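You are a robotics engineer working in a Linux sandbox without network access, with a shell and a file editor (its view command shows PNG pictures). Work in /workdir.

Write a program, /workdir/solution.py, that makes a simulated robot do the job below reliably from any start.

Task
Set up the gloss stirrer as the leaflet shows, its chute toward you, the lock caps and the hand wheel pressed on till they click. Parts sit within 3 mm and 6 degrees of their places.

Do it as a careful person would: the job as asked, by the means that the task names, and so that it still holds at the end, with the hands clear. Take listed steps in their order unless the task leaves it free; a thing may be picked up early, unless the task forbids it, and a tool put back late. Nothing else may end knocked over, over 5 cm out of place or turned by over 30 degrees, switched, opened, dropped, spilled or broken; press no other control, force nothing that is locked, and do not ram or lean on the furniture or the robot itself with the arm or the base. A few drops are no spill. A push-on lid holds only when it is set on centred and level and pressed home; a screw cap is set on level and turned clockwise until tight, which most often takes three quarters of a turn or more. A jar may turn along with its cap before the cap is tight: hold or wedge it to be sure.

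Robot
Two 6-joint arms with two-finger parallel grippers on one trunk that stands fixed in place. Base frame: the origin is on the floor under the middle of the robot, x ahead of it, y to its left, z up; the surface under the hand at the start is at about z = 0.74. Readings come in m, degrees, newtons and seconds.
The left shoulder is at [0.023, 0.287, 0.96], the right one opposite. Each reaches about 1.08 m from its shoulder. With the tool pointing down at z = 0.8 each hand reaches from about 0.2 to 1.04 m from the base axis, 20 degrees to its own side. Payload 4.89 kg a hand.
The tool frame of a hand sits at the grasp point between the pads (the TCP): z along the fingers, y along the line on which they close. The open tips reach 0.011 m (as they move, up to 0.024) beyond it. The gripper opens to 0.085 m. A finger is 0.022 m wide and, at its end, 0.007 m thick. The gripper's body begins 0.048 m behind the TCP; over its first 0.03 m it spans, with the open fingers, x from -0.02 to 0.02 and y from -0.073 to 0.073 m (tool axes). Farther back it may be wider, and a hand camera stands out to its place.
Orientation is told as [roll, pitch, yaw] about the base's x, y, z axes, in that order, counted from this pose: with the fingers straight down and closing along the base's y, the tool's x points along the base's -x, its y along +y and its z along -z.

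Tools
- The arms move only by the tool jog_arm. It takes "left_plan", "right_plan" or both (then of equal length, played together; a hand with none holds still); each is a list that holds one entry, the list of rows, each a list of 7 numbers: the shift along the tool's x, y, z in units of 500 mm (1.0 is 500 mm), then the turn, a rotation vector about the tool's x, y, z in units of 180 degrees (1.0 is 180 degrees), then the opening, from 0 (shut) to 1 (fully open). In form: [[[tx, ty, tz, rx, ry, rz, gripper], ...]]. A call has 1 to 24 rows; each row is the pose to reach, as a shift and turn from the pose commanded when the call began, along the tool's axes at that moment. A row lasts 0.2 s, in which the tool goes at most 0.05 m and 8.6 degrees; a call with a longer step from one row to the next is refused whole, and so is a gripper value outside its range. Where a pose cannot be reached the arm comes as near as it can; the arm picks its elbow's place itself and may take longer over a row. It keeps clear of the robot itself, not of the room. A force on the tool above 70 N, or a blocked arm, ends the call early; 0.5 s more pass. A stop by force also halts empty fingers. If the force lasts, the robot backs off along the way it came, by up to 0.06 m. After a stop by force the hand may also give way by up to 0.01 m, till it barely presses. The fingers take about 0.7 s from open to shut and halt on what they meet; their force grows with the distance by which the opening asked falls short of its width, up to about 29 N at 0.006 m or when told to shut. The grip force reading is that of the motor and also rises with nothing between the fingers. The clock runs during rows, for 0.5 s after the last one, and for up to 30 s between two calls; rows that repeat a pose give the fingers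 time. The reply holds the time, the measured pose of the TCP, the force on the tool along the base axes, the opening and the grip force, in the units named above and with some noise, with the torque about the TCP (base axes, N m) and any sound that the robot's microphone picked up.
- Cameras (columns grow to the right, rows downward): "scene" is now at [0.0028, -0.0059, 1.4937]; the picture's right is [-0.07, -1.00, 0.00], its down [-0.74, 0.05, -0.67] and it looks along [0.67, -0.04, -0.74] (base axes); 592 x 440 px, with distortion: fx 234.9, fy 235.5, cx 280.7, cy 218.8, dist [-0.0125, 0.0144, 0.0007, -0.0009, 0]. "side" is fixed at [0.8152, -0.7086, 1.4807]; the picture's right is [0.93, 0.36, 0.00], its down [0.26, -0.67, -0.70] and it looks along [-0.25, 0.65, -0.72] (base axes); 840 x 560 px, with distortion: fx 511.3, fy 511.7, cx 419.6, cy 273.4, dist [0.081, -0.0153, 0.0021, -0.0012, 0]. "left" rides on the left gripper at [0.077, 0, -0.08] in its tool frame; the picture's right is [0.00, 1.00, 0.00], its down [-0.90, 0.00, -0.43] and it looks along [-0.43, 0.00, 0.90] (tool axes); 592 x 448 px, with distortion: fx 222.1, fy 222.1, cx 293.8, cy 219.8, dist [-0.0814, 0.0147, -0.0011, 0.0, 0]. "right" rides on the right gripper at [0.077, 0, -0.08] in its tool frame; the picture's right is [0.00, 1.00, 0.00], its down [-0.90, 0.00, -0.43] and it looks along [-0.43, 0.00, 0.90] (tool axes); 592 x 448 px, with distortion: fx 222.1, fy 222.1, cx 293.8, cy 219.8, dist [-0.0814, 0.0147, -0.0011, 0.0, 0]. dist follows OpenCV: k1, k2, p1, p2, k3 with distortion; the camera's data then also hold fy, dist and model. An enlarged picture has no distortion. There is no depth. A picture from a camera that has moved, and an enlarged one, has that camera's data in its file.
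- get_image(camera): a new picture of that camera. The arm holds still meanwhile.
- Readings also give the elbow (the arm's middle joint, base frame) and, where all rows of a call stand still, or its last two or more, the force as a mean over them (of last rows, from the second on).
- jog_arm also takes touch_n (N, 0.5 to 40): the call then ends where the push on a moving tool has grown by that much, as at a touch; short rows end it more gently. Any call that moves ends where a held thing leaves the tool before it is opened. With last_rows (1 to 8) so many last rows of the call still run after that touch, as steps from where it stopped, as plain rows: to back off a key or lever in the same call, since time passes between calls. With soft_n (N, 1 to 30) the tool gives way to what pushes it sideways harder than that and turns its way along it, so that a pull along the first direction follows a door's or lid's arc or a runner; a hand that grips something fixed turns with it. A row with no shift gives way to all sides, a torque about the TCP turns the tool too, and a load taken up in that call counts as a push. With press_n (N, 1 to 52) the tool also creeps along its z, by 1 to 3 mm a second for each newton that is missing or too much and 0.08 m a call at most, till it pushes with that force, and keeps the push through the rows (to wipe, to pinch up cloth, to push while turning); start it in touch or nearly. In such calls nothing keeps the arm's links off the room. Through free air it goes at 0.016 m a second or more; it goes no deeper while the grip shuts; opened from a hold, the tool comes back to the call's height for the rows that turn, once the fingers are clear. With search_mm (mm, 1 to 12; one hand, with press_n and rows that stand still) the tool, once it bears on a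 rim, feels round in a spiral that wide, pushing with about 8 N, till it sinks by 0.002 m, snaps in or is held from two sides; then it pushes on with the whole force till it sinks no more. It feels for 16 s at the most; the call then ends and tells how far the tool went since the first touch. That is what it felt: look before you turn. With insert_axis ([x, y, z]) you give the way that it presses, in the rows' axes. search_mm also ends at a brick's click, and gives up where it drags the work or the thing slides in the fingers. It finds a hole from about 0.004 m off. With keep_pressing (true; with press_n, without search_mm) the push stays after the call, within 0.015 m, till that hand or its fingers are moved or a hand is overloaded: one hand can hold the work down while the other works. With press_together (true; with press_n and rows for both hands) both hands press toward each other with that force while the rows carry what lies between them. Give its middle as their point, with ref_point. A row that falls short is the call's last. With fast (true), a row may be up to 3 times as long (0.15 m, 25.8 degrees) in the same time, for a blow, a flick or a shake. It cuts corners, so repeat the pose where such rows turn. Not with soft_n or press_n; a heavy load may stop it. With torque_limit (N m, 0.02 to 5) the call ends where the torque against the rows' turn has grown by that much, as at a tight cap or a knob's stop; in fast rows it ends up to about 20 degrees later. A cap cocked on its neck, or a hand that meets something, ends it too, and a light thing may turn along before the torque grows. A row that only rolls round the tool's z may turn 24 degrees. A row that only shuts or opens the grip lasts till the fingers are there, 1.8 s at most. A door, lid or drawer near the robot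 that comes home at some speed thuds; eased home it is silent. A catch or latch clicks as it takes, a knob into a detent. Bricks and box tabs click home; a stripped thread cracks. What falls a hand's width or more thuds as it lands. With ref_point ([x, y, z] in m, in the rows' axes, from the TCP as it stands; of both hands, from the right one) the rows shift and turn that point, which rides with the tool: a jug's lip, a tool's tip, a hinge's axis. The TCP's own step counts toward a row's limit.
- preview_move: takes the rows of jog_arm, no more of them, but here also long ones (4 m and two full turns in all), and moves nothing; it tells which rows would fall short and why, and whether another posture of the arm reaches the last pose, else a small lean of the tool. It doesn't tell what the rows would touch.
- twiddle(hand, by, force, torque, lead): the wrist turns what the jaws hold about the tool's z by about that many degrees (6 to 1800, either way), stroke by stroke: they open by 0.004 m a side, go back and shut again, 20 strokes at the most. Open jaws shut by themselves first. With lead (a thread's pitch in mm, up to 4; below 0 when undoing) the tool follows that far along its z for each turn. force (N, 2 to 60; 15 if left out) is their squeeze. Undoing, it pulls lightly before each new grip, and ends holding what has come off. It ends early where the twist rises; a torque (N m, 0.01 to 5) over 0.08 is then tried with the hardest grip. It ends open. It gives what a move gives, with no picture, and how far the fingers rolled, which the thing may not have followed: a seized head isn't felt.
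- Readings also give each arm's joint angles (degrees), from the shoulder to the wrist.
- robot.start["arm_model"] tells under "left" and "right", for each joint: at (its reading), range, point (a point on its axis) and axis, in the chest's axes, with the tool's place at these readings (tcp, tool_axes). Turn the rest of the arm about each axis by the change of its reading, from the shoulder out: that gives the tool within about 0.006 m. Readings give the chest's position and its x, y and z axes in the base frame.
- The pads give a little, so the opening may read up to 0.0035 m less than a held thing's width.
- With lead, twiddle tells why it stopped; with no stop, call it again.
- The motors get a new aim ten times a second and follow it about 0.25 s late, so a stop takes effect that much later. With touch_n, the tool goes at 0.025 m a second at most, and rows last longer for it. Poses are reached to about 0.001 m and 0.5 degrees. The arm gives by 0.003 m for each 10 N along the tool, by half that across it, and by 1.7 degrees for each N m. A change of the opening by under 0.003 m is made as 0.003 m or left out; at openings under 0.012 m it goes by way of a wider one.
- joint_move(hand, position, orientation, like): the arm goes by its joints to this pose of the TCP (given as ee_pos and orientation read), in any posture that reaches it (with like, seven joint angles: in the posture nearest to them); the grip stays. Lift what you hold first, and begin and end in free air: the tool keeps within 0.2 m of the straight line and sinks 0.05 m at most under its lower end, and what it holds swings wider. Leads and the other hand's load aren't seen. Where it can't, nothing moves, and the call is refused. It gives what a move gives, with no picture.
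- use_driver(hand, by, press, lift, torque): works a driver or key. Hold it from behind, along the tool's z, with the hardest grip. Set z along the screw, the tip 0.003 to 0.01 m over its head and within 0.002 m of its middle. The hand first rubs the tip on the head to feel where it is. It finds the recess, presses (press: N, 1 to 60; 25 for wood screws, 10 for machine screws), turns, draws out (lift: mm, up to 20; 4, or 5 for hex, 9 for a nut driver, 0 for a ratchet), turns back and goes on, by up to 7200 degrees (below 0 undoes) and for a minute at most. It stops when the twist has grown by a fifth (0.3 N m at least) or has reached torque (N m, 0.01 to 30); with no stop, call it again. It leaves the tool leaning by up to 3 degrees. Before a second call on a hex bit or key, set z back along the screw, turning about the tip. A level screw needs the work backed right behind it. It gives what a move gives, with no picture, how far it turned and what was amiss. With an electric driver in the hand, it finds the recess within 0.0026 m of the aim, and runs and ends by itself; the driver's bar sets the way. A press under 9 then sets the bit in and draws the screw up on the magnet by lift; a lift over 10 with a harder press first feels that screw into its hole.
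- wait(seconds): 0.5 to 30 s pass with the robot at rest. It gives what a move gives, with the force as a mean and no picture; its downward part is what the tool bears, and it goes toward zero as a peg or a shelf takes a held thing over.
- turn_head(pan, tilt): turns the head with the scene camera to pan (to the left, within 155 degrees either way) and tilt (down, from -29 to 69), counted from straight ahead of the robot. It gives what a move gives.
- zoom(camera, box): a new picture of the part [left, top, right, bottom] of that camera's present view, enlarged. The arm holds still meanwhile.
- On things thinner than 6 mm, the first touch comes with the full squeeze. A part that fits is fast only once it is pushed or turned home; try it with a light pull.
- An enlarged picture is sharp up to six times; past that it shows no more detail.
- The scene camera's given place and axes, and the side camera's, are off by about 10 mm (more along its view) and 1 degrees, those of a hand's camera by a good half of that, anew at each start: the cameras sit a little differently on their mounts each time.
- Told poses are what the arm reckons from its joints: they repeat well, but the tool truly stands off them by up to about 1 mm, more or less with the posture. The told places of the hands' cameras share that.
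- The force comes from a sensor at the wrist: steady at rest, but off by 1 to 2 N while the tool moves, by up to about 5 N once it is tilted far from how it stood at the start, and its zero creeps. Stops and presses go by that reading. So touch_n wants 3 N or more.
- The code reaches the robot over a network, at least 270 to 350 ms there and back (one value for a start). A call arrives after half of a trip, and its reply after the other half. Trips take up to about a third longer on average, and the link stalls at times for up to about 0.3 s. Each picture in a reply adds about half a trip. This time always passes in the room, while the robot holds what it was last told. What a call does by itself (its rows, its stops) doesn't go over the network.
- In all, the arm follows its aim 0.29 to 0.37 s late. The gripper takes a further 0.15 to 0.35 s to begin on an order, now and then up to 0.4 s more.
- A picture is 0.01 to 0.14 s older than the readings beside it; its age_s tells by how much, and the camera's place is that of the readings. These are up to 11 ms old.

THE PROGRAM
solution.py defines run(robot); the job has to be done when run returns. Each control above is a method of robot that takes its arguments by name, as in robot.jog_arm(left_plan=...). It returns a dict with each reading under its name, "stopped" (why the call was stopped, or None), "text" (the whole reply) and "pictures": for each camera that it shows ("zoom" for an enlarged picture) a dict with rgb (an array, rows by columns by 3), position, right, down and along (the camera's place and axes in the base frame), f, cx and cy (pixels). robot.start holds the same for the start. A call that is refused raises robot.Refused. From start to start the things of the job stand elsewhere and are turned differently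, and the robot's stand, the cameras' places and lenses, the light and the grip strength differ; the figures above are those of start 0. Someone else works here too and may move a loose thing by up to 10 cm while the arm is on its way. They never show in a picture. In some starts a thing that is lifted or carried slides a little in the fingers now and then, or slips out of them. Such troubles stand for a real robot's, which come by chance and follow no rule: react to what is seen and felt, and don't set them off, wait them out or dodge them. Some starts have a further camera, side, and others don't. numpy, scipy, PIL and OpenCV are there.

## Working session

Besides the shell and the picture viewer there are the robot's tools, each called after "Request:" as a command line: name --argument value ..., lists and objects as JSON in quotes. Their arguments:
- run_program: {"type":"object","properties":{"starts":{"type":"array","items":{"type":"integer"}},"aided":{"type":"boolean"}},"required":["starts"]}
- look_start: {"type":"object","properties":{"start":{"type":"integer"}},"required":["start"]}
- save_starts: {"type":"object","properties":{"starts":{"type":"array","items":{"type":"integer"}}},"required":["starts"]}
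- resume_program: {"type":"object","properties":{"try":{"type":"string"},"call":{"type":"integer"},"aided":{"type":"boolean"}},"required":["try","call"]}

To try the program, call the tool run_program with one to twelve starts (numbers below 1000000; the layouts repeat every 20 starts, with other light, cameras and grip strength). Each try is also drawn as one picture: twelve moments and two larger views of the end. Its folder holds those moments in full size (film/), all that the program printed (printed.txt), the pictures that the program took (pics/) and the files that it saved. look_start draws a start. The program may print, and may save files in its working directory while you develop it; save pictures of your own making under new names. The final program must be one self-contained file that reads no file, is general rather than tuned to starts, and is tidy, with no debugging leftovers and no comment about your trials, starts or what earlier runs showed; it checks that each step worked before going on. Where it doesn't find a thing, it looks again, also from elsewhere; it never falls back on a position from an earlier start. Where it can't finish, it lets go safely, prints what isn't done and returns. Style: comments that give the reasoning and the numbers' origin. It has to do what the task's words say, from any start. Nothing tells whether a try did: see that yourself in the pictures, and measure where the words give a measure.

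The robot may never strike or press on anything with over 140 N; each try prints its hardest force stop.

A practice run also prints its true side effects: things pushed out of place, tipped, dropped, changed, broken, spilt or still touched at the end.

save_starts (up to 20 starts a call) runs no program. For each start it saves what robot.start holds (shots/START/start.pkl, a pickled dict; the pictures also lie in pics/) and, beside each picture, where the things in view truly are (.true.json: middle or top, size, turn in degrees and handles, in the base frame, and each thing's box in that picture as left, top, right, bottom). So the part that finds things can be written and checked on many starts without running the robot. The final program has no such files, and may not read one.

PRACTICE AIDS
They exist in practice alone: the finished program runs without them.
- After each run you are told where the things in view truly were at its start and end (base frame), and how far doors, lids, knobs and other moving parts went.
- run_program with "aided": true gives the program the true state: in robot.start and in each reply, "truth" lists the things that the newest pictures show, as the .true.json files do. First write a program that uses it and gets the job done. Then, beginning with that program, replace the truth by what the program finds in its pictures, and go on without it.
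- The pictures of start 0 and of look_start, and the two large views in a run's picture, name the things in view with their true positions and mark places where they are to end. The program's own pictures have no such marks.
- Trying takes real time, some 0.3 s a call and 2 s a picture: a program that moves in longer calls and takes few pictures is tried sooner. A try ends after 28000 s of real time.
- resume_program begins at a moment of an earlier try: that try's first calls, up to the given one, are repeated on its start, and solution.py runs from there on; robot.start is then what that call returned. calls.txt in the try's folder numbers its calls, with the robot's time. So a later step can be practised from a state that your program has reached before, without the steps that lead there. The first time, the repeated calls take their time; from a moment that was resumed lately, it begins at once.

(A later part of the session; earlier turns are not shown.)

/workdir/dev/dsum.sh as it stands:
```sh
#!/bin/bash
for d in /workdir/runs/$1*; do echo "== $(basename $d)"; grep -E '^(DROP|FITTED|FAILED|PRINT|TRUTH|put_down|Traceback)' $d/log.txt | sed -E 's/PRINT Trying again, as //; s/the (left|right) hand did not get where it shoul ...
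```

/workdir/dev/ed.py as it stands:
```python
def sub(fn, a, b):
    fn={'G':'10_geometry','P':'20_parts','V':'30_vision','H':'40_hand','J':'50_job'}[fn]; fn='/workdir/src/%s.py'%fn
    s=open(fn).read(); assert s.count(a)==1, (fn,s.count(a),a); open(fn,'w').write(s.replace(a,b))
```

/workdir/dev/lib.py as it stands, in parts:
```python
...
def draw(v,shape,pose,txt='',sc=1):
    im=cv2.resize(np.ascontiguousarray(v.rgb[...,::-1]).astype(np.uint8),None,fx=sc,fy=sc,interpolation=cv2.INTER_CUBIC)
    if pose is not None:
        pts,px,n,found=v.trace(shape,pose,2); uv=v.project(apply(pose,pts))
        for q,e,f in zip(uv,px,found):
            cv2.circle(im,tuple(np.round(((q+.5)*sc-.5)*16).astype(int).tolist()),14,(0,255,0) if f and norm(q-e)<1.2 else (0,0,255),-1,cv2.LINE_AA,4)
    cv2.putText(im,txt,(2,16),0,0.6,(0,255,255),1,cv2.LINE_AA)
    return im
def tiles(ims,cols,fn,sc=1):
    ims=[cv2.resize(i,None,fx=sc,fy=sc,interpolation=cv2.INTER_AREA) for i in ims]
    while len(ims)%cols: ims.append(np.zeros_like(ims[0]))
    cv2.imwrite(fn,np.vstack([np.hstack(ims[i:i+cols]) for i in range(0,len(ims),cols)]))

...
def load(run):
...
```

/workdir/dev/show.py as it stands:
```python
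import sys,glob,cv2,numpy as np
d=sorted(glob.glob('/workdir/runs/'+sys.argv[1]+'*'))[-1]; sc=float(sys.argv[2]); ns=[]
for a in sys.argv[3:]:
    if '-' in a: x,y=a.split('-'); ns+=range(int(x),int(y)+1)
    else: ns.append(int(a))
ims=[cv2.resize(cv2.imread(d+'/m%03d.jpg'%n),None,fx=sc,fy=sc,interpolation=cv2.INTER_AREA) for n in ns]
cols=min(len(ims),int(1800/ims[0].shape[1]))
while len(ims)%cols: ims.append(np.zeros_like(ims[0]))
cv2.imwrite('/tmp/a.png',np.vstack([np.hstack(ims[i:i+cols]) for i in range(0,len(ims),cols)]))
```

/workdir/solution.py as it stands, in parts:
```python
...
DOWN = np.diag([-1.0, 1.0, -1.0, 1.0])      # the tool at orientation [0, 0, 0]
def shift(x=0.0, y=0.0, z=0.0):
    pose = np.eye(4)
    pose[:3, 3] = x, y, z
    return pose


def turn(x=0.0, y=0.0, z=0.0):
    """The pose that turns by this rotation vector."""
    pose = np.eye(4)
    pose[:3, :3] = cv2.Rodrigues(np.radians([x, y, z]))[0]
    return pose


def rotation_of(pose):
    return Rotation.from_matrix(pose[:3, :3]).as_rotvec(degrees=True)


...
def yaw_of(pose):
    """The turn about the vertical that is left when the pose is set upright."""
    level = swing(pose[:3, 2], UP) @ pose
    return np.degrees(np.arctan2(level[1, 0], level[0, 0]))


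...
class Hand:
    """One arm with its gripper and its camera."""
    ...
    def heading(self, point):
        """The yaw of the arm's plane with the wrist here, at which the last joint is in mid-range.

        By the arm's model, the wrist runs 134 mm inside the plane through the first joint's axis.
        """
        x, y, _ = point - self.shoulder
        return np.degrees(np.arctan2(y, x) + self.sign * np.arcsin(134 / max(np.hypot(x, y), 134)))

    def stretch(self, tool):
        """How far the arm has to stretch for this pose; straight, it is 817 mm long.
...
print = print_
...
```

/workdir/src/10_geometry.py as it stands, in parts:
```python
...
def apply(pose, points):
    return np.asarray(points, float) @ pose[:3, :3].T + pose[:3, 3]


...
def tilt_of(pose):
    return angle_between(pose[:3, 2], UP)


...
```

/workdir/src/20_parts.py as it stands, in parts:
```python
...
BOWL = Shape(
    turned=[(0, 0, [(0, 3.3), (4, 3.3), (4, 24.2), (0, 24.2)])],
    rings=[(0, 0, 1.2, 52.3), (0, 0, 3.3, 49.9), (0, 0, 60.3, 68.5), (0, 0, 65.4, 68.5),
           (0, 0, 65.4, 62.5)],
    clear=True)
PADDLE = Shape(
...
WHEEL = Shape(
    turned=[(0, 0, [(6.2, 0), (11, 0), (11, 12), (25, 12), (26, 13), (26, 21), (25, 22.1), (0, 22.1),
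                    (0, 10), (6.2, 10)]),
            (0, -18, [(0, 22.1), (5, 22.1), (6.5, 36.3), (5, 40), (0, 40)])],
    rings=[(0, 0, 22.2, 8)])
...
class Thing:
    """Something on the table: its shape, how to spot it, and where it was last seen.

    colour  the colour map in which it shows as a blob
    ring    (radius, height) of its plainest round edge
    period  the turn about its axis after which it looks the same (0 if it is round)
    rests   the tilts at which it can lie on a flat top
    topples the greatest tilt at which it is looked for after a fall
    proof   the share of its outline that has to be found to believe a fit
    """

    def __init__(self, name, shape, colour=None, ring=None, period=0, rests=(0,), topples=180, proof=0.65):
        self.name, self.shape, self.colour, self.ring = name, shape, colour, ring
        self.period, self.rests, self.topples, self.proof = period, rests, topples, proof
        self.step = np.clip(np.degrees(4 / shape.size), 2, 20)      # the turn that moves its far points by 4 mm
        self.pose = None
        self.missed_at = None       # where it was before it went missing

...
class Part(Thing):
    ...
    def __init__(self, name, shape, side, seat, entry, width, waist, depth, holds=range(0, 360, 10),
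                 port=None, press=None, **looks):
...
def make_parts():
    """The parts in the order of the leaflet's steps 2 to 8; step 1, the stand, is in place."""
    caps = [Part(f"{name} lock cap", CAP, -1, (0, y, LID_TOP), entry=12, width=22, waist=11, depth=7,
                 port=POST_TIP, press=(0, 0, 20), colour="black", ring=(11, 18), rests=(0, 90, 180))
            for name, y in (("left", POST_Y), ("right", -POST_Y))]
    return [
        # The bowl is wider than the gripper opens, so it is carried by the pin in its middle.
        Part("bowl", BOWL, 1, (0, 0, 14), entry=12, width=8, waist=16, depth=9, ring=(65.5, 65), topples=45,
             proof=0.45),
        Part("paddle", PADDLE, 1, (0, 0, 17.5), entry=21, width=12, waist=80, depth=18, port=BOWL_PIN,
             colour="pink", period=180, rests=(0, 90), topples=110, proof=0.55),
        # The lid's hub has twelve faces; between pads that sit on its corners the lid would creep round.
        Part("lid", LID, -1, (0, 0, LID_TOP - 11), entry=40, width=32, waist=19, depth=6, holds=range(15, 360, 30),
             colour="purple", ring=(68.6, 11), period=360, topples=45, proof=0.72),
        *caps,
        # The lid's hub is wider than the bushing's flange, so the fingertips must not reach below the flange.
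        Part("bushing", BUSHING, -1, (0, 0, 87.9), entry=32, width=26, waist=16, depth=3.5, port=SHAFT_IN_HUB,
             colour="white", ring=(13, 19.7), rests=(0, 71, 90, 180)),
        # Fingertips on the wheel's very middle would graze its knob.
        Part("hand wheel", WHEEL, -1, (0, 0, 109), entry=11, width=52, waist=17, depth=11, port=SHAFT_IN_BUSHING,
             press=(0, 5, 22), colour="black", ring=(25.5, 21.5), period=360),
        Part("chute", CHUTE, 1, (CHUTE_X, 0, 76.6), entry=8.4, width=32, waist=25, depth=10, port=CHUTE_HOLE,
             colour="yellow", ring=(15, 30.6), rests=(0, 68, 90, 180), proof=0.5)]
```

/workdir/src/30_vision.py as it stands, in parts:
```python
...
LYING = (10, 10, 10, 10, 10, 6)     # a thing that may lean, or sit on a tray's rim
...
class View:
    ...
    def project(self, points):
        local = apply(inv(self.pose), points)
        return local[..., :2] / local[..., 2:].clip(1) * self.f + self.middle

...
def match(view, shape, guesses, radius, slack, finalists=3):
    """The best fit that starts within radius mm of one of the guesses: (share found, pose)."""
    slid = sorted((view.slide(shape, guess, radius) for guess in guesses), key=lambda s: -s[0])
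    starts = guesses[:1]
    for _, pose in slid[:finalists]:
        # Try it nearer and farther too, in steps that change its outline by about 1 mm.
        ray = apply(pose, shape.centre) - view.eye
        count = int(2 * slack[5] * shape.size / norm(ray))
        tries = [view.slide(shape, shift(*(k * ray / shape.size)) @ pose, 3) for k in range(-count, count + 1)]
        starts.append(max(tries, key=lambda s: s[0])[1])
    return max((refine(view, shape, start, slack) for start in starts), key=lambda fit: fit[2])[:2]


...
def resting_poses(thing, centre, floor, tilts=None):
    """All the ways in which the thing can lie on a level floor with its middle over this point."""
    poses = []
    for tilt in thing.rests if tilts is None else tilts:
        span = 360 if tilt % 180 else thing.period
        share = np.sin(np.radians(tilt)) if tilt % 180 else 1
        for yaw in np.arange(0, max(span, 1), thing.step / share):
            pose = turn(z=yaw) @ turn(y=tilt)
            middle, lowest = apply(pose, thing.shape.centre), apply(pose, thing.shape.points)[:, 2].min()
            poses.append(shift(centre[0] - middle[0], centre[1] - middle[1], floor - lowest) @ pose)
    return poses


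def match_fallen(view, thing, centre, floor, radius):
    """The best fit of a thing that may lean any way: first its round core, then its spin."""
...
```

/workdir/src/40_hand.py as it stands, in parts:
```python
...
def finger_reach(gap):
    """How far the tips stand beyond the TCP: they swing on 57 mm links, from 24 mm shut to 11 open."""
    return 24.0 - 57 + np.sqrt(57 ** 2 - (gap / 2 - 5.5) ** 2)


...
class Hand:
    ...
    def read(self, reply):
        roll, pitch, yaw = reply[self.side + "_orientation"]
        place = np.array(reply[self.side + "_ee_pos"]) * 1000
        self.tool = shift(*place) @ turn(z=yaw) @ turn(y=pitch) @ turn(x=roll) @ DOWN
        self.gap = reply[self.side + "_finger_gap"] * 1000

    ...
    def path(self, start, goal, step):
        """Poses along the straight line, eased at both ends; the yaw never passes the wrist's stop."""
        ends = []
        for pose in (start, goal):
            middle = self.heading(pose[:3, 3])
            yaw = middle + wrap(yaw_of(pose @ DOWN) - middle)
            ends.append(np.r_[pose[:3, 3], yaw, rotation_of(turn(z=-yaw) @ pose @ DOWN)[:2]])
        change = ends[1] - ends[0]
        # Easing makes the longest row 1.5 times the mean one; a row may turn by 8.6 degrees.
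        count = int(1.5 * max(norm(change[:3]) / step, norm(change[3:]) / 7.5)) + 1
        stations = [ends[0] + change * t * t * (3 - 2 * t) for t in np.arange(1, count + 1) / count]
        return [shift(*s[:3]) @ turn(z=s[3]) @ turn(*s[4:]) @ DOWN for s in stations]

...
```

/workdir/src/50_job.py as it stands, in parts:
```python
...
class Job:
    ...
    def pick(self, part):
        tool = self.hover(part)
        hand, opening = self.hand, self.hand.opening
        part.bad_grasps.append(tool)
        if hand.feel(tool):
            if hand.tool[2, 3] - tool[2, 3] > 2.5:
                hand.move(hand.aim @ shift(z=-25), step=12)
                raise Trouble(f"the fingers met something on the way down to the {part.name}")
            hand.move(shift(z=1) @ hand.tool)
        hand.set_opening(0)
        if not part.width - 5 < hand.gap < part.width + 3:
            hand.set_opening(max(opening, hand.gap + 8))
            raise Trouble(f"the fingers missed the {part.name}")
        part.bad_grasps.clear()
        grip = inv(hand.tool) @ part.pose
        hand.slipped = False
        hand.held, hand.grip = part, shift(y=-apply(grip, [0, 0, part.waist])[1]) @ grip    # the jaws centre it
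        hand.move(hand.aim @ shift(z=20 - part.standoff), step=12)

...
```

Request:
run_program --starts '[20,30,32,67]' --aided true

```text
start 20: the program ran to its end; ended at 2698 s after 440 calls; force stops 0; side effects: none; picture: runs/018_start20/film.png
truly, at the start (base frame, m): stirrer bowl middle [0.774, 0.276, 0.777], turned -88.0 degrees; stirring paddle middle [0.641, 0.231, 0.795], turned -88.0 degrees; stirrer lid middle [0.755, -0.309, 0.757], turned -92.0 degrees; shaft bushing middle [0.627, -0.326, 0.754], turned -92.0 degrees; glitter chute middle [0.601, 0.313, 0.759], turned 93.0 degrees; lock cap middle [0.602, -0.39, 0.754], turned -92.0 degrees; lock cap middle [0.654, -0.391, 0.754], turned -92.0 degrees; hand wheel middle [0.511, -0.21, 0.76], turned 57.0 degrees; stirrer lid tray middle [0.703, -0.308, 0.746], turned -92.0 degrees; stirrer stand middle [0.688, -0.04, 0.789], turned -90.0 degrees; bowl tray middle [0.724, 0.274, 0.751], turned -88.0 degrees
truly, at the end (base frame, m): stirrer bowl middle [0.688, -0.04, 0.787], turned -87.0 degrees; stirring paddle middle [0.688, -0.04, 0.809], turned -90.0 degrees; stirrer lid middle [0.688, -0.04, 0.827], turned -90.0 degrees; shaft bushing middle [0.688, -0.041, 0.838], turned 104.0 degrees; glitter chute middle [0.601, 0.313, 0.759], turned 93.0 degrees; lock cap middle [0.688, 0.043, 0.835], turned -93.0 degrees; lock cap middle [0.688, -0.123, 0.835], turned 74.0 degrees; hand wheel middle [0.49, -0.272, 0.753], turned -90.0 degrees; dishtowel middle [0.724, 0.576, 0.759], its own corners [[0.697, 0.661, 0.743], [0.618, 0.503, 0.743], [0.812, 0.485, 0.743], [0.76, 0.712, 0.743]], 31% lying open; stirrer lid tray middle [0.703, -0.308, 0.746], turned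 -92.0 degrees

start 30: the program ran to its end; ended at 2687 s after 438 calls; force stops 0; side effects: none; picture: runs/018_start30/film.png
truly, at the start (base frame, m): stirrer bowl middle [0.647, 0.391, 0.777], turned -83.0 degrees; stirring paddle middle [0.518, 0.334, 0.795], turned -83.0 degrees; stirrer lid middle [0.666, -0.205, 0.757], turned -96.0 degrees; shaft bushing middle [0.538, -0.211, 0.754], turned -96.0 degrees; glitter chute middle [0.521, 0.515, 0.755], turned -33.0 degrees; lock cap middle [0.508, -0.273, 0.754], turned -96.0 degrees; lock cap middle [0.56, -0.279, 0.754], turned -96.0 degrees; hand wheel middle [0.503, -0.126, 0.764], turned -113.0 degrees; stirrer lid tray middle [0.615, -0.199, 0.746], turned -96.0 degrees; bowl tray middle [0.597, 0.385, 0.751], turned -83.0 degrees; stirrer stand middle [0.588, 0.11, 0.789], turned -90.0 degrees; dishtowel middle [0.624, 0.726, 0.759], its own corners [[0.597, 0.811, 0.743], [0.518, 0.653, 0.743], [0.712, 0.635, 0.743], [0.66, 0.862, 0.743]], 31% lying open
truly, at the end (base frame, m): stirrer bowl middle [0.587, 0.11, 0.787], turned -82.0 degrees; stirring paddle middle [0.587, 0.111, 0.809], turned -90.0 degrees; stirrer lid middle [0.588, 0.11, 0.827], turned -90.0 degrees; shaft bushing middle [0.588, 0.111, 0.838], turned -107.0 degrees; glitter chute middle [0.521, 0.515, 0.755], turned -33.0 degrees; lock cap middle [0.588, 0.027, 0.835], turned -166.0 degrees; lock cap middle [0.588, 0.193, 0.835], turned -103.0 degrees; hand wheel middle [0.525, -0.066, 0.754], turned 84.0 degrees; bowl tray middle [0.597, 0.385, 0.751], turned -83.0 degrees; stirrer lid tray middle [0.615, -0.199, 0.746], turned -96.0 degrees; dishtowel middle [0.624, 0.726, 0.759], its own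 corners [[0.597, 0.811, 0.743], [0.518, 0.653, 0.743], [0.712, 0.635, 0.743], [0.66, 0.862, 0.743]], 31% lying open

start 32: the program ran to its end; ended at 1275 s after 384 calls; force stops 0; side effects: none; picture: runs/018_start32/film.png
truly, at the start (base frame, m): stirrer bowl middle [0.751, 0.229, 0.777], turned -95.0 degrees; stirring paddle middle [0.613, 0.2, 0.795], turned -95.0 degrees; stirrer lid middle [0.76, -0.31, 0.757], turned -90.0 degrees; shaft bushing middle [0.633, -0.33, 0.754], turned -90.0 degrees; glitter chute middle [0.59, 0.337, 0.759], turned 135.0 degrees; lock cap middle [0.61, -0.395, 0.754], turned -90.0 degrees; lock cap middle [0.662, -0.395, 0.754], turned -90.0 degrees; hand wheel middle [0.519, -0.151, 0.76], turned 157.0 degrees; bowl tray middle [0.701, 0.233, 0.751], turned -95.0 degrees; stirrer lid tray middle [0.708, -0.31, 0.746], turned -90.0 degrees; stirrer stand middle [0.688, -0.04, 0.789], turned -90.0 degrees
truly, at the end (base frame, m): stirrer bowl middle [0.688, -0.039, 0.787], turned -94.0 degrees; stirring paddle middle [0.689, -0.038, 0.809], turned -90.0 degrees; stirrer lid middle [0.688, -0.04, 0.827], turned -90.0 degrees; shaft bushing middle [0.688, -0.039, 0.838], turned -90.0 degrees; glitter chute middle [0.644, -0.039, 0.832], turned 134.0 degrees; lock cap middle [0.688, 0.043, 0.835], turned -90.0 degrees; lock cap middle [0.688, -0.123, 0.835], turned -89.0 degrees; hand wheel middle [0.689, -0.038, 0.869], turned -90.0 degrees; dishtowel middle [0.724, 0.576, 0.759], its own corners [[0.697, 0.661, 0.743], [0.618, 0.503, 0.743], [0.812, 0.485, 0.743], [0.76, 0.712, 0.743]], 31% lying open; stirrer lid tray middle [0.708, -0.31, 0.746], turned -90.0 degrees

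start 67: the program ran to its end; ended at 600 s after 146 calls; force stops 0; side effects: none; picture: runs/018_start67/film.png
truly, at the start (base frame, m): stirrer bowl middle [0.769, 0.219, 0.777], turned -84.0 degrees; stirring paddle middle [0.639, 0.165, 0.795], turned -84.0 degrees; stirrer lid middle [0.811, -0.322, 0.757], turned -91.0 degrees; shaft bushing middle [0.683, -0.34, 0.754], turned -91.0 degrees; glitter chute middle [0.701, 0.352, 0.753], turned -111.0 degrees; lock cap middle [0.659, -0.405, 0.754], turned -91.0 degrees; lock cap middle [0.711, -0.406, 0.754], turned -91.0 degrees; hand wheel middle [0.536, -0.14, 0.76], turned 29.0 degrees; stirrer lid tray middle [0.759, -0.321, 0.746], turned -91.0 degrees; bowl tray middle [0.719, 0.214, 0.751], turned -84.0 degrees; stirrer stand middle [0.738, -0.04, 0.789], turned -90.0 degrees
truly, at the end (base frame, m): stirrer bowl middle [0.834, 0.016, 0.786], turned -82.0 degrees; stirring paddle middle [0.639, 0.165, 0.795], turned -84.0 degrees; stirrer lid middle [0.811, -0.322, 0.757], turned -91.0 degrees; shaft bushing middle [0.683, -0.34, 0.754], turned -91.0 degrees; glitter chute middle [0.701, 0.352, 0.753], turned -111.0 degrees; lock cap middle [0.659, -0.405, 0.754], turned -91.0 degrees; lock cap middle [0.711, -0.406, 0.754], turned -91.0 degrees; hand wheel middle [0.536, -0.14, 0.76], turned 29.0 degrees
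```

```bash
cd /workdir && dev/dsum.sh 018
```

```text
== 018_start20
DROP bowl [772 139 864.];@[773 196 781.] tilt 5;FITTED bowl c34
DROP paddle [769 -43 866.];@[770 -47 791.] tilt 0;FITTED paddle c47
DROP lid [ 758 -207 880.];@[ 756 -231 762.] tilt 5;FITTED lid c39
DROP left lock cap [740 -68 878.];@[ 602 -390 754.] tilt 0;@[ 734 -127 765.] tilt 90;FITTED left lock cap c40;put_down c207
DROP right lock cap [ 730 -134 891.];@[688 43 835.] tilt 0;@[ 743 -154 750.] tilt 180;put_down c224;@[ 743 -162 793.] tilt 180;@[ 707 -275 755.] tilt 90;put_down c237;@[ 707 -265 798.] tilt 90;@[ 745 -311 754.] tilt 0;FITTED right lock cap c68
DROP bushing [744 -92 880.];@[ 742 -153 750.] tilt 180;put_down c291;@[ 743 -162 793.] tilt 180;@[ 710 -316 756.] tilt 70;put_down c307;@[ 709 -316 796.] tilt 71;@[ 710 -308 754.] tilt 0;FITTED bushing c64
DROP hand wheel [ 514 -208 880.];@[ 490 -272 753.] tilt 155;FAILED hand wheel the hand wheel is not to be found;PRINT Giving up, as the hand wheel is not to be found.;PRINT Not fitted: hand wheel, chute.;

== 018_start30
DROP bowl [656 209 865.];@[653 278 784.] tilt 9;FITTED bowl c34
DROP paddle [522 326 856.];@[604 342 753.] tilt 90;put_down c97;@[604 341 809.] tilt 90;@[630 447 753.] tilt 90;put_down c113;@[631 459 805.] tilt 90;@[605 396 795.] tilt 0;FITTED paddle c67
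DROP lid [664 121 878.];@[701 81 791.] tilt 42;put_down c177;@[727 66 855.] tilt 42;@[389 108 753.] tilt 0;FITTED lid c60
DROP left lock cap [ 559 -278 773.];@[ 508 -273 754.] tilt 0;@[ 559 -279 754.] tilt 0;FITTED left lock cap c38
DROP right lock cap [641 -21 879.];@[610 -40 751.] tilt 90;@[588 193 835.] tilt 0;put_down c260;@[611 -40 794.] tilt 90;@[ 628 -171 754.] tilt 0;FITTED right lock cap c50
DROP bushing [ 537 -211 863.];@[ 538 -210 754.] tilt 0;FITTED bushing c34
DROP hand wheel [ 502 -125 802.];@[525 -66 754.] tilt 160;FAILED hand wheel the hand wheel is not to be found;PRINT Giving up, as the hand wheel is not to be found.;PRINT Not fitted: hand wheel, chute.;

== 018_start32
DROP bowl [696 -40 865.];@[696 -41 795.] tilt 10;FITTED bowl c40
DROP paddle [613 200 856.];@[614 200 795.] tilt 0;FITTED paddle c32
DROP lid [689 -40 879.];@[811 -5 762.] tilt 9;FITTED lid c51
DROP left lock cap [738 -55 879.];@[ 610 -395 754.] tilt 0;@[731 -86 835.] tilt 0;FITTED left lock cap c40;@[688 43 835.] tilt 0;FITTED right lock cap c39;FITTED bushing c17
DROP hand wheel [700 -17 879.];@[712 12 845.] tilt 0;FITTED hand wheel c47
DROP chute [710 1 908.];@[768 -6 759.] tilt 105;put_down c342;@[779 -7 810.] tilt 105;@[709 224 757.] tilt 66;put_down c358;@[708 214 809.] tilt 66;@[709 233 759.] tilt 0;FITTED chute c79;PRINT The stirrer is set up.;

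== 018_start67
@[735 258 777.] tilt 0
DROP bowl [812 -34 865.];@[830 12 787.] tilt 18;3x the fingers met something on the way down to the bowl.;@[831 13 786.] tilt 18;the fingers met something on the way down to the bowl.;@[832 16 786.] tilt 17;the fingers met something on the way down to the bowl.;@[833 19 786.] tilt 17;3x the fingers met something on the way down to the bowl.;3x !out of reach.;FAILED bowl the bowl could not be fitted;PRINT Giving up, a
```

```bash
cd /workdir && n=$(grep -n "DROP hand" runs/018_start20/log.txt | cut -d: -f1); sed -n "$n,+32p" runs/018_start20/log.txt | cut -c1-130 | grep -v "pinned\|^  c"; echo ....; n=$(grep -n "DROP hand" runs/018_start30/log.txt | cut -d: -f1); sed -n "$n,+26p" runs/018_start30/log.txt | cut -c1-130 | grep -v "pinned\|^  c"; echo ....;  n=$(grep -n "DROP bowl" runs/018_start67/log.txt | cut -d: -f1); sed -n "$n,\$p" runs/018_start67/log.txt | cut -c1-130 | grep  "merit left\|touch_n\|BOWL \|out of" | head -40
```

```text
DROP hand wheel [ 514. -208.  880.]
TROUBLE in insert the right hand did not get where it should: emulated: the held thing left the tool
PRINT Trying again, as the right hand did not get where it should: emulated: the held thing left the tool.
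back_off c339
pick hand wheel c341
survey c341
overlook -50 -290 c341
TRUTH hand wheel [ 490. -272.  753.] tilt 155
 m204 LID_TRAY 0.92 [ 701.8 -306.8  740.6] tilt 0.0 yaw -1.6 d [ 3.23 12.42  0.3 ] 0.9s
 m205 WHEEL 0.45 [ 489.4 -268.6  737.3] tilt 2.7 yaw -42.1 d [-2.21  1.81 -3.09] 0.8s
 m206 WHEEL 0.34 [ 634.  -130.   750.3] tilt 1.3 yaw -43.8 d [-0.52 -1.78 -2.06] 1.6s
 m207 WHEEL 0.26 [ 800.7 -406.5  744.5] tilt 1.8 yaw -36.6 d [-11.87  13.21   0.12] 1.4s
 m208 WHEEL 0.43 [ 707.4 -121.6  752.4] tilt 3.9 yaw 6.1 d [ 0.12 -1.25 -0.  ] 1.8s
 m209 WHEEL 0.33 [ 575.  -410.7  744. ] tilt 0.8 yaw 3.7 d [-1.36  1.4  -0.3 ] 1.5s
overlook -173.85 -168.7 0 c343
 m210 WHEEL 0.68 [ 491.  -270.3  737.3] tilt 2.5 yaw 113.9 d [ 0.46 -1.54 -3.07] 0.9s
 m211 WHEEL_core 0.97 [ 491.7 -270.   737.3] tilt 4.2 yaw -104.5 d [ 0.67 -1.75 -3.05] 6.5s
 m212 WHEEL 0.73 [ 491.4 -270.6  736.8] tilt 4.1 yaw 84.2 d [ 0.26  0.08 -0.53] 0.6s
 m213 WHEEL 0.41 [ 491.9 -270.8  736.4] tilt 4.6 yaw 88.8 d [ 0.21 -0.27 -0.44] 0.9s
 m214 WHEEL_core 0.53 [ 492.4 -273.8  738.1] tilt 14.3 yaw 138.4 d [ 0.81 -1.84 -2.61] 5.7s
 m215 WHEEL 0.36 [ 492.1 -273.9  738.4] tilt 14.6 yaw 139.8 d [-0.01  0.08  0.33] 0.7s
 m216 WHEEL 0.0 [739.2  -1.  758.3] tilt 0.0 yaw 37.6 d [0. 0. 0.] 1.0s
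 m217 WHEEL_core 0.0 [728.8  -8.4 771.5] tilt 0.0 yaw 7.5 d [-10.48  -7.47  13.13] 6.3s
 m218 WHEEL 0.0 [728.8  -8.4 771.5] tilt 0.0 yaw 22.6 d [-0.  0.  0.] 0.8s
 m219 WHEEL 0.28 [ 765.7 -120.2  751. ] tilt 2.3 yaw -91.0 d [ 21.91 -16.68  -1.33] 1.2s
 m220 WHEEL_core 0.41 [ 777.5 -108.3  759.1] tilt 41.3 yaw -115.7 d [ 30.46 -11.54   3.97] 7.4s
 m221 WHEEL 0.23 [ 775.4 -109.4  757.1] tilt 32.4 yaw -122.6 d [-1.1   1.18 -0.07] 0.8s
 m222 WHEEL 0.06 [ 729.5 -180.7  739.8] tilt 2.1 yaw 142.9 d [ 2.77  0.87 -0.57] 1.0s
 m223 WHEEL_core 0.59 [ 752.6 -184.7  736.7] tilt 55.2 yaw 122.9 d [21.29  3.78 -8.44] 7.2s
 m224 WHEEL 0.53 [ 750.3 -183.4  743.3] tilt 64.9 yaw 117.5 d [-2.91  2.94  3.74] 0.7s
 m225 WHEEL 0.34 [ 579.7 -394.2  743.9] tilt 1.5 yaw -63.5 d [ 7.01 13.48 -0.45] 1.0s
 m226 WHEEL_core 0.41 [ 571.2 -386.   757.3] tilt 102.7 yaw -175.1 d [-11.79  20.73  -0.52] 6.2s
....
DROP hand wheel [ 502. -125.  802.]
TROUBLE in pick the right hand did not get where it should: emulated: the held thing left the tool
PRINT Trying again, as the right hand did not get where it should: emulated: the held thing left the tool.
back_off c330
pick hand wheel c332
survey c332
overlook -50 -290 c332
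TRUTH hand wheel [525. -66. 754.] tilt 160
 m272 LID_TRAY 0.89 [ 613.  -198.7  740.3] tilt 0.0 yaw -6.0 d [ 14.02 -28.82   0.69] 0.9s
 m273 WHEEL 0.68 [524.2 -68.2 744.8] tilt 3.2 yaw -127.1 d [-0.65 -1.31  1.11] 0.9s
 m274 WHEEL 0.57 [526.9 -63.3 739.4] tilt 13.0 yaw -132.0 d [ 0.74  1.95 -5.92] 1.1s
 m275 WHEEL 0.35 [539.   22.6 752.5] tilt 0.5 yaw -0.3 d [2.37 0.56 0.82] 1.2s
 m276 WHEEL 0.32 [ 702.4 -308.6  744.2] tilt 3.4 yaw -93.1 d [-12.22  10.01   0.49] 0.9s
 m277 WHEEL 0.31 [ 495.  -281.9  743.7] tilt 1.8 yaw -65.8 d [0.7  0.7  0.05] 0.9s
 m278 WHEEL 0.31 [ 494.6 -288.4  746.4] tilt 1.6 yaw -78.7 d [14.33  4.63  2.69] 0.9s
overlook -85.64 -234.72 0 c335
 m279 WHEEL 0.67 [524.3 -67.1 743.4] tilt 3.0 yaw 29.3 d [-0.3  -0.34 -0.33] 1.2s
 m280 WHEEL_core 0.97 [526.2 -67.4 744.8] tilt 10.0 yaw -0.3 d [ 0.27 -0.28  1.  ] 7.3s
 m281 WHEEL 0.77 [526.7 -64.7 744.8] tilt 15.7 yaw 22.9 d [ 0.23 -0.31 -0.42] 0.8s
 m282 WHEEL 0.5 [527.7 -62.4 739.9] tilt 16.2 yaw 24.0 d [ 1.5   1.68 -5.02] 1.2s
 m283 WHEEL_core 0.78 [527.8 -62.9 739.6] tilt 14.9 yaw -84.9 d [ 2.89  3.59 -4.42] 6.8s
 m284 WHEEL 0.55 [527.  -62.9 739.4] tilt 13.4 yaw 117.5 d [ 0.15  0.01 -0.11] 0.8s
 m285 WHEEL 0.43 [599.3  62.1 758.2] tilt 6.0 yaw -61.5 d [-27.85   4.95   0.39] 1.3s
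 m286 WHEEL_core 0.62 [630.8  61.2 756.2] tilt 14.0 yaw 0.0 d [ 1.98  2.24 -1.82] 9.0s
 m287 WHEEL 0.56 [624.3  58.6 758.3] tilt 14.5 yaw 158.5 d [-8.81 -2.45  2.09] 0.9s
 m288 WHEEL 0.29 [620.5  58.5 757. ] tilt 5.6 yaw 144.0 d [-0.05  4.68 -0.81] 1.3s
....
 m44 BOWL 0.08 [761.2 184.4 742.6] tilt 2.2 yaw 0.0 d [ 0.98  1.9  -0.02] 0.2s
 m45 BOWL 0.29 [884.8 181.2 737.7] tilt 3.8 yaw 0.0 d [-1.59  0.41 -0.94] 0.2s
 m46 BOWL 0.09 [750.9 270.4 743.8] tilt 1.0 yaw 0.0 d [0.59 2.35 1.23] 0.2s
 m51 BOWL 0.28 [733.9 -49.1 751.1] tilt 2.7 yaw 0.0 d [1.97 6.25 0.48] 0.3s
 m52 BOWL 0.34 [732.4 -41.5 767.1] tilt 12.5 yaw -74.1 d [ 3.14  7.95 15.72] 9.5s
 m53 BOWL 0.24 [733.6 -41.  770.1] tilt 13.1 yaw -74.3 d [0.36 0.12 2.93] 0.7s
 m54 BOWL 0.26 [733.4 -39.2 776.2] tilt 12.1 yaw -101.3 d [-2.22  2.49 24.92] 9.5s
 m55 BOWL 0.27 [ 828.7 -102.3  737.7] tilt 4.1 yaw 0.0 d [ 1.59  0.22 -0.99] 0.3s
 m56 BOWL 0.35 [813.8 -91.9 752.1] tilt 12.3 yaw -101.1 d [-11.37   4.56  12.75] 7.5s
 m57 BOWL 0.22 [812.8 -91.1 754. ] tilt 12.7 yaw -101.0 d [-0.82  0.48  1.81] 0.6s
 m58 BOWL 0.21 [813.9 -96.9 741.3] tilt 2.8 yaw 0.0 d [-0.59  0.7   2.72] 9.8s
 m59 BOWL 0.38 [835.5  11.4 736.2] tilt 1.3 yaw 0.0 d [ 0.63 -0.4  -2.43] 0.5s
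 m60 BOWL 0.66 [821.9   9.2 754.8] tilt 17.9 yaw 27.1 d [-3.46  0.05 14.58] 10.6s
 m61 BOWL 0.6 [822.3   9.3 754.9] tilt 17.8 yaw 27.1 d [0.4  0.12 0.16] 0.9s
 m62 BOWL 0.62 [822.3   9.4 754.8] tilt 17.8 yaw 9.7 d [ 0.42  0.13 14.67] 15.5s
grasp merit left -6.01 opening 22 [825.1  11.3 783.9] [-2. -8. 11.]
 m63 BOWL 0.58 [821.7   9.4 754.9] tilt 17.9 yaw 9.7 d [-0.56  0.07  0.02] 1.2s
grasp merit left -6.01 opening 22 [824.5  11.4 783.9] [-2. -8. 11.]
  c68 t276 {'touch_n': 4.0} [823.2  12.  795.7] F [0.5, 0.4, 1.5] gap 21.8 
  c69 t278 {'touch_n': 4.0} [824.8  12.1 787.5] F [0.5, 0.6, 1.8] gap 21.8 stopped in row 3 (left hand): the force on the tool cha
grasp merit left -6.11 opening 22 [825.2   9.4 783.9] [ 5. -6. 29.]
 m64 BOWL 0.58 [822.2   9.7 754.8] tilt 17.8 yaw 9.7 d [ 0.4   0.33 -0.08] 0.9s
grasp merit left -6.11 opening 22 [825.6   9.8 783.9] [ 5. -6. 29.]
  c78 t319 {'touch_n': 4.0} [825.3   8.1 795.8] F [-0.1, 0.4, 1.7] gap 21.8 
  c79 t321 {'touch_n': 4.0} [825.9   9.3 789. ] F [0.7, 0.2, 0.7] gap 21.8 stopped in row 3 (left hand): the force on the tool cha
grasp merit left -6.2 opening 22 [826.   16.5 783. ] [-20. -10. -36.]
 m65 BOWL 0.57 [822.3   8.9 754.6] tilt 17.8 yaw 9.7 d [ 0.09 -0.76 -0.23] 0.8s
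grasp merit left -6.2 opening 22 [826.   15.9 782.9] [-20. -10. -36.]
  c87 t360 {'touch_n': 4.0} [825.3  20.4 794.2] F [0.4, -0.2, 1.6] gap 21.8 
  c88 t361 {'touch_n': 4.0} [825.4  17.2 788.1] F [1.0, -0.3, 1.6] gap 21.8 stopped in row 3 (left hand): the force on the tool ch
grasp merit left -6.44 opening 22 [827.5  17.2 782.3] [-27. -10. -55.]
 m66 BOWL 0.58 [822.7  10.3 754.3] tilt 17.7 yaw 9.7 d [ 0.52  1.21 -0.33] 1.6s
grasp merit left -6.44 opening 22 [827.9  18.6 782.2] [-27. -10. -55.]
  c96 t399 {'touch_n': 4.0} [829.1  22.9 792.8] F [0.4, -1.0, 2.0] gap 21.8 
  c97 t400 {'touch_n': 4.0} [827.8  20.7 787.3] F [0.5, -0.5, 2.1] gap 21.8 stopped in row 3 (left hand): the force on the tool ch
grasp merit left -6.79 opening 22 [829.7  19.3 781.5] [-33. -11. -74.]
 m67 BOWL 0.64 [823.4  12.3 754. ] tilt 17.3 yaw 9.7 d [ 0.61  1.68 -0.49] 1.2s
grasp merit left -6.79 opening 22 [830.3  21.2 781.3] [-33. -11. -74.]
  c105 t436 {'touch_n': 4.0} [832.5  26.6 790.9] F [0.5, -0.8, 2.6] gap 21.8 
  c106 t438 {'touch_n': 4.0} [830.7  22.3 783.9] F [0.3, -1.3, 2.7] gap 21.8 stopped in row 3 (left hand): the force on the tool c
```

```bash
cd /workdir && grep -n -B7 -A3 "TROUBLE in pick.*out of reach" runs/018_start67/log.txt | cut -c1-200 | head -24; python3 dev/show.py 018_start20 0.75 212 213 214 && cp /tmp/a.png /tmp/b.png && python3 dev/show.py 018_start30 0.75 281 282 284 && python3 -c "
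import cv2,numpy as np
a=cv2.imread('/tmp/a.png');b=cv2.imread('/tmp/b.png')
cv2.imwrite('/tmp/a.png',np.vstack([b,a]))"
```

```text
192-TROUBLE in pick the fingers met something on the way down to the bowl
193-PRINT Trying again, as the fingers met something on the way down to the bowl.
194-back_off c132
195-  c133 t550 {} [844.6 -27.7 831.3] F [-1.0, -0.5, 0.7] gap 21.8 
196-pick bowl c134
197-grasp merit left -10.35 opening 22 [824.7  20.6 791.1] [-13.  -9. -17.]
198-grasp merit right -9.16 opening 22 [825.6  18.7 783.4] [-13.  18. 161.]
199:TROUBLE in pick the right hand did not get where it should: out of reach
200-PRINT Trying again, as the right hand did not get where it should: out of reach.
201-back_off c136
202-  c137 t566 {} [835.7 -20.  932.9] F [-0.5, -0.8, 0.8] gap 21.8 
203-  c138 t568 {} [817.8 -29.3 940.6] F [-0.9, -0.2, 0.7] gap 21.8 
204-pick bowl c138
205-grasp merit left -10.35 opening 22 [824.7  20.6 791.1] [-13.  -9. -17.]
206-grasp merit right -9.16 opening 22 [825.6  18.7 783.4] [-13.  18. 161.]
207:TROUBLE in pick the right hand did not get where it should: out of reach
208-PRINT Trying again, as the right hand did not get where it should: out of reach.
209-back_off c140
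210-  c141 t580 {} [813.3 -20.5 934.3] F [-0.3, -0.7, 1.0] gap 21.8 
211-  c142 t582 {} [795.7 -30.3 940.2] F [-0.7, 0.0, 0.8] gap 21.8 
212-pick bowl c142
213-grasp merit left -10.35 opening 22 [824.7  20.6 791.1] [-13.  -9. -17.]
214-grasp merit right -9.16 opening 22 [825.6  18.7 783.4] [-13.  18. 161.]
215:TROUBLE in pick the right hand did not get where it should: out of reach
```

View /tmp/a.png

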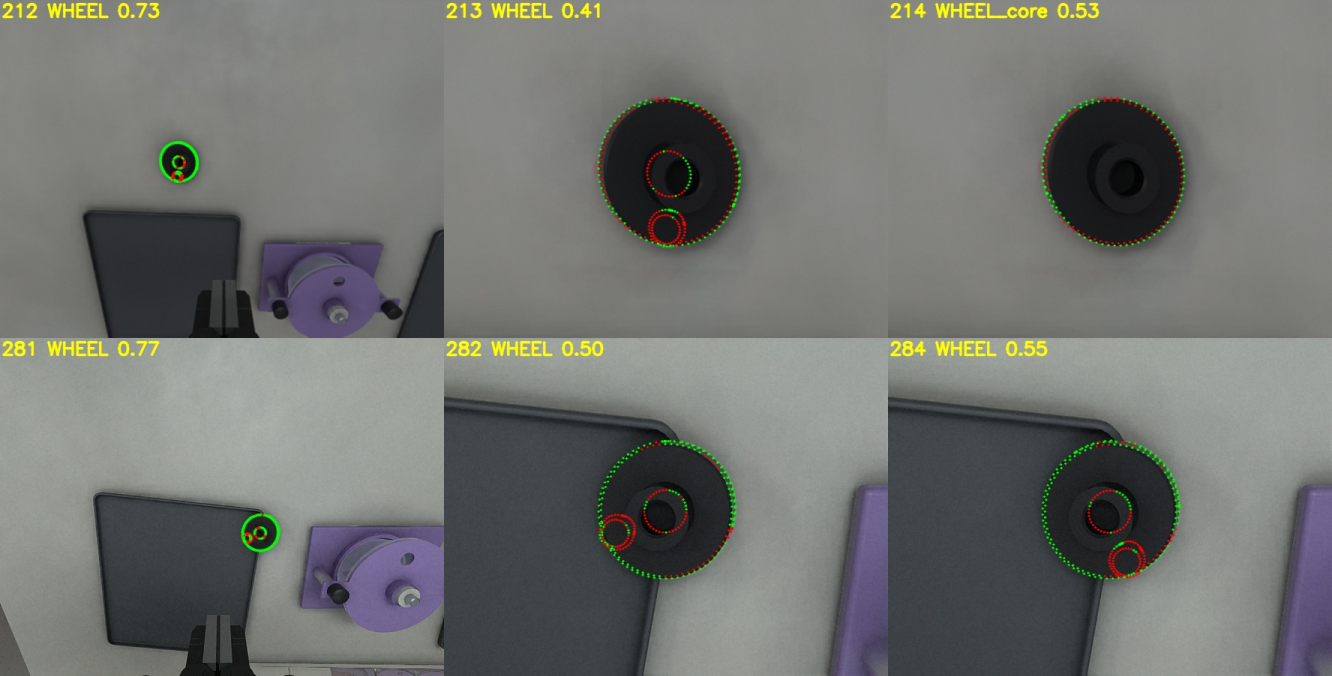

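```bash
cd /workdir && sed -n '134,140p' runs/018_start67/calls.txt | cut -c1-400; ls runs/018_start67 | grep -v "^m" | head; ls runs/018_start67/film | tr '\n' ' '
```

```text
134 552.9 s jog_arm
135 563.1 s jog_arm
136 564.7 s jog_arm
137 566.3 s jog_arm
138 567.9 s jog_arm
139 577.0 s jog_arm
140 578.6 s jog_arm
calls.txt
film
film.png
log.txt
pics
printed.txt
solution.py
views.pkl
00_0s.png 01_30s.png 02_55s.png 03_75s.png 04_100s.png 05_132s.png 06_167s.png 07_235s.png 08_319s.png 09_381s.png 10_484s.png 11_600s.png 
```

```bash
cd /workdir && cat src/*.py > solution.py && cat >> solution.py <<'E'


def run(robot):
    np.set_printoptions(suppress=True, precision=1, linewidth=200)
    print(robot.start["text"][:900])
    h = Hand(robot, "right")
    print(h.tool, h.stretch(h.tool), yaw_of(h.tool @ DOWN), h.heading(h.tool[:3, 3]))
    goal = shift(825.6, 18.7, 783.4) @ turn(-13, 18, 161) @ DOWN @ shift(z=-108)
    print(goal, h.stretch(goal))
    s = inv(h.tool) @ goal
    print(robot.preview_move(right_plan=[[np.r_[s[:3, 3] / 500, rotation_of(s) / 180, 0.3].tolist()]])["text"][:600])
E
```

```text
(no output)
```

Request:
resume_program --try "018_start67" --call 136 --aided true

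```text
start 67: the program crashed; ended at 565 s after 0 calls; force stops 0; side effects: none; picture: runs/019_start67/film.png
truly, at the start (base frame, m): stirrer bowl middle [0.769, 0.219, 0.777], turned -84.0 degrees; stirring paddle middle [0.639, 0.165, 0.795], turned -84.0 degrees; stirrer lid middle [0.811, -0.322, 0.757], turned -91.0 degrees; shaft bushing middle [0.683, -0.34, 0.754], turned -91.0 degrees; glitter chute middle [0.701, 0.352, 0.753], turned -111.0 degrees; lock cap middle [0.659, -0.405, 0.754], turned -91.0 degrees; lock cap middle [0.711, -0.406, 0.754], turned -91.0 degrees; hand wheel middle [0.536, -0.14, 0.76], turned 29.0 degrees; stirrer lid tray middle [0.759, -0.321, 0.746], turned -91.0 degrees; bowl tray middle [0.719, 0.214, 0.751], turned -84.0 degrees; stirrer stand middle [0.738, -0.04, 0.789], turned -90.0 degrees
truly, at the end (base frame, m): stirrer bowl middle [0.834, 0.016, 0.786], turned -82.0 degrees; stirring paddle middle [0.639, 0.165, 0.795], turned -84.0 degrees; stirrer lid middle [0.811, -0.322, 0.757], turned -91.0 degrees; shaft bushing middle [0.683, -0.34, 0.754], turned -91.0 degrees; glitter chute middle [0.701, 0.352, 0.753], turned -111.0 degrees; lock cap middle [0.659, -0.405, 0.754], turned -91.0 degrees; lock cap middle [0.711, -0.406, 0.754], turned -91.0 degrees; hand wheel middle [0.536, -0.14, 0.76], turned 29.0 degrees; stirrer stand middle [0.738, -0.04, 0.789], turned -90.0 degrees; stirrer leaflet middle [1.019, -0.008, 0.873], turned -90.0 degrees; bowl tray middle [0.719, 0.214, 0.751], turned -84.0 degrees; stirrer lid tray middle [0.759, -0.321, 0.746], turned -91.0 degrees
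time_s: 564.7
left_ee_pos: [0.4491, 0.4498, 1.0592]
left_orientation: [-0.1, -0.3, 0.2]
left_force: [-0.1, 0.6, 0.8]
left_ft_torque: [-0.09, -0.01, -0.01]
left_finger_gap: 0.0218
left_grasp_force: 0.1
left_joint angles: [-24.6, -16.5, 0.0, 116.3, 100.0, 89.8, -24.4]
left_elbow: [-0.0471, 0.363, 1.3671]
right_ee_pos: [0.8361, -0.0199, 0.9327]
right_orientation: [17.3, -27.1, 90.1]
right_force: [-0.3, -1.0, 1.1]
right_ft_torque: [0.08, -0.13, -0.11]
right_finger_gap: 0.0218
right_grasp_force: 0.0
right_joint angles: [10.6, 73.6, 0.0, 4.2, 63.7, 61.2, -87.4]
right_elbow: [0.4591, -0.3381, 1.08]
right hand out of reach, approached as far as the arm can: row 3 (row 3: joint 3 at its end (1 is at the shoulder); short by 0.005 m and 5.0 degrees)
right joints allow a turn about the tool's z of: [260.0, -80.0]
chest position: [0.0, -0.0002, 0.9601]
chest axes: [[1.0, 0.0, 0.0], [0.0, 1.0, 0.0], [
Traceback (most recent call last):
  File "solution.py", line 1402, in run
    h = Hand(robot, "right")
  File "solution.py", line 690, in __init__
    self.lens = robot.start["pictures"][side]
                ~~~~~~~~~~~~~~~~~~~~~~~^^^^^^
KeyError: 'right'
```

```bash
cd /workdir && python3 - <<'E'
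exec(open('dev/ed.py').read())
sub('H','rotation_of(turn(z=-yaw) @ pose @ DOWN)[:2]','rotation_of(pose @ DOWN @ turn(z=-yaw))[:2]')
sub('H','shift(*s[:3]) @ turn(z=s[3]) @ turn(*s[4:]) @ DOWN','shift(*s[:3]) @ turn(*s[4:]) @ turn(z=s[3]) @ DOWN')
sub('H','''        """Poses along the straight line, eased at both ends; the yaw never passes the wrist's stop."""''',
'''        """Poses along the straight line, eased at both ends.

        The yaw never passes the last joint's stop, and does not swing the lean about, which would take more reach.
        """''')
sub('P','''    turned=[(0, 0, [(0, 3.3), (4, 3.3), (4, 24.2), (0, 24.2)])],
    rings=[(0, 0, 1.2, 52.3), (0, 0, 3.3, 49.9), (0, 0, 60.3, 68.5), (0, 0, 65.4, 68.5),
           (0, 0, 65.4, 62.5)],
''','''    turned=[(0, 0, [(0, 1.2), (52.3, 1.2), (49.9, 3.3), (4, 3.3), (4, 24.2), (0, 24.2)])],
    rings=[(0, 0, 60.3, 68.5), (0, 0, 65.4, 68.5), (0, 0, 65.4, 62.5)],
''')
sub('J','''            if hand.tool[2, 3] - tool[2, 3] > 2.5:
''','''            # That will do if the tips are nearly there, or have at least passed the part's waist.
            if norm((hand.tool - tool)[:3, 3]) > max(2.5, finger_reach(part.width) - waist[2] - 1):
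''')
sub('J','''        part.bad_grasps.append(tool)
''','''        waist = apply(inv(tool) @ part.pose, [0, 0, part.waist])
        part.bad_grasps.append(tool)
''')
sub('V','''    starts = guesses[:1]
    for _, pose in slid[:finalists]:
''','''    # Sliding favours outlines with few faint edges, so the best of each way up gets a hearing, too.
    ways = [round(tilt_of(pose) / 60) for _, pose in slid]
    starts = guesses[:1]
    for _, pose in (slid[i] for i in {*range(len(slid))[:finalists], *map(ways.index, ways)}):
''')
sub('V','''            pose = turn(z=yaw) @ turn(y=tilt)
''','''            pose = turn(z=yaw) @ turn(*np.multiply(thing.hinge, tilt))
''')
sub('P','''    rests   the tilts at which it can lie on a flat top
''','''    rests   the tilts at which it can lie on a flat top, as turns about its hinge
''')
sub('P','''    def __init__(self, name, shape, colour=None, ring=None, period=0, rests=(0,), topples=180, proof=0.65):
        self.name, self.shape, self.colour, self.ring = name, shape, colour, ring
        self.period, self.rests, self.topples, self.proof = period, rests, topples, proof
''','''    def __init__(self, name, shape, colour=None, ring=None, period=0, rests=(0,), hinge=(0, 1, 0), topples=180,
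                 proof=0.65):
        self.name, self.shape, self.colour, self.ring = name, shape, colour, ring
        self.period, self.rests, self.hinge, self.topples, self.proof = period, rests, hinge, topples, proof
''')
sub('P','''colour="black", ring=(25.5, 21.5), period=360),''','''colour="black", ring=(25.5, 21.5), period=360, rests=(0, 155), hinge=(-1, 0, 0)),''')
E
cat > dev/t12.py <<'E'
exec(open('/workdir/dev/lib.py').read())
w=make_parts()[6]; ims=[]
for run,ns in (('018_start20',(210,213)),('018_start30',(279,282))):
    R=load(run)
    for n in ns:
        r=R[n]; v=r['v']; c=apply(r['fit'],WHEEL.centre)
        t=time.time(); q,P=match(v,WHEEL,resting_poses(w,c,740),15,LYING,6); t1=time.time()
        q2,P2=match_fallen(v,w,c,740,15)
        print(run,n,'%.2f'%q,tilt_of(P).round(1),apply(P,WHEEL.centre),'| %.2f'%q2,tilt_of(P2).round(1),apply(P2,WHEEL.centre),round(t1-t,1),round(time.time()-t1,1))
        if n in (213,282):
            for pose in P,None:
                im=draw(v,WHEEL,pose,'',2); u=(v.project(c)*2).astype(int); im=im[u[1]-220:u[1]+220,u[0]-220:u[0]+220]
                ims.append(im if pose is not None else cv2.convertScaleAbs(im,alpha=4))
tiles(ims,4,'/tmp/a.png')
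E
python3 dev/t12.py
```

```text
bash:  5199 Killed                     python3 dev/t12.py
```

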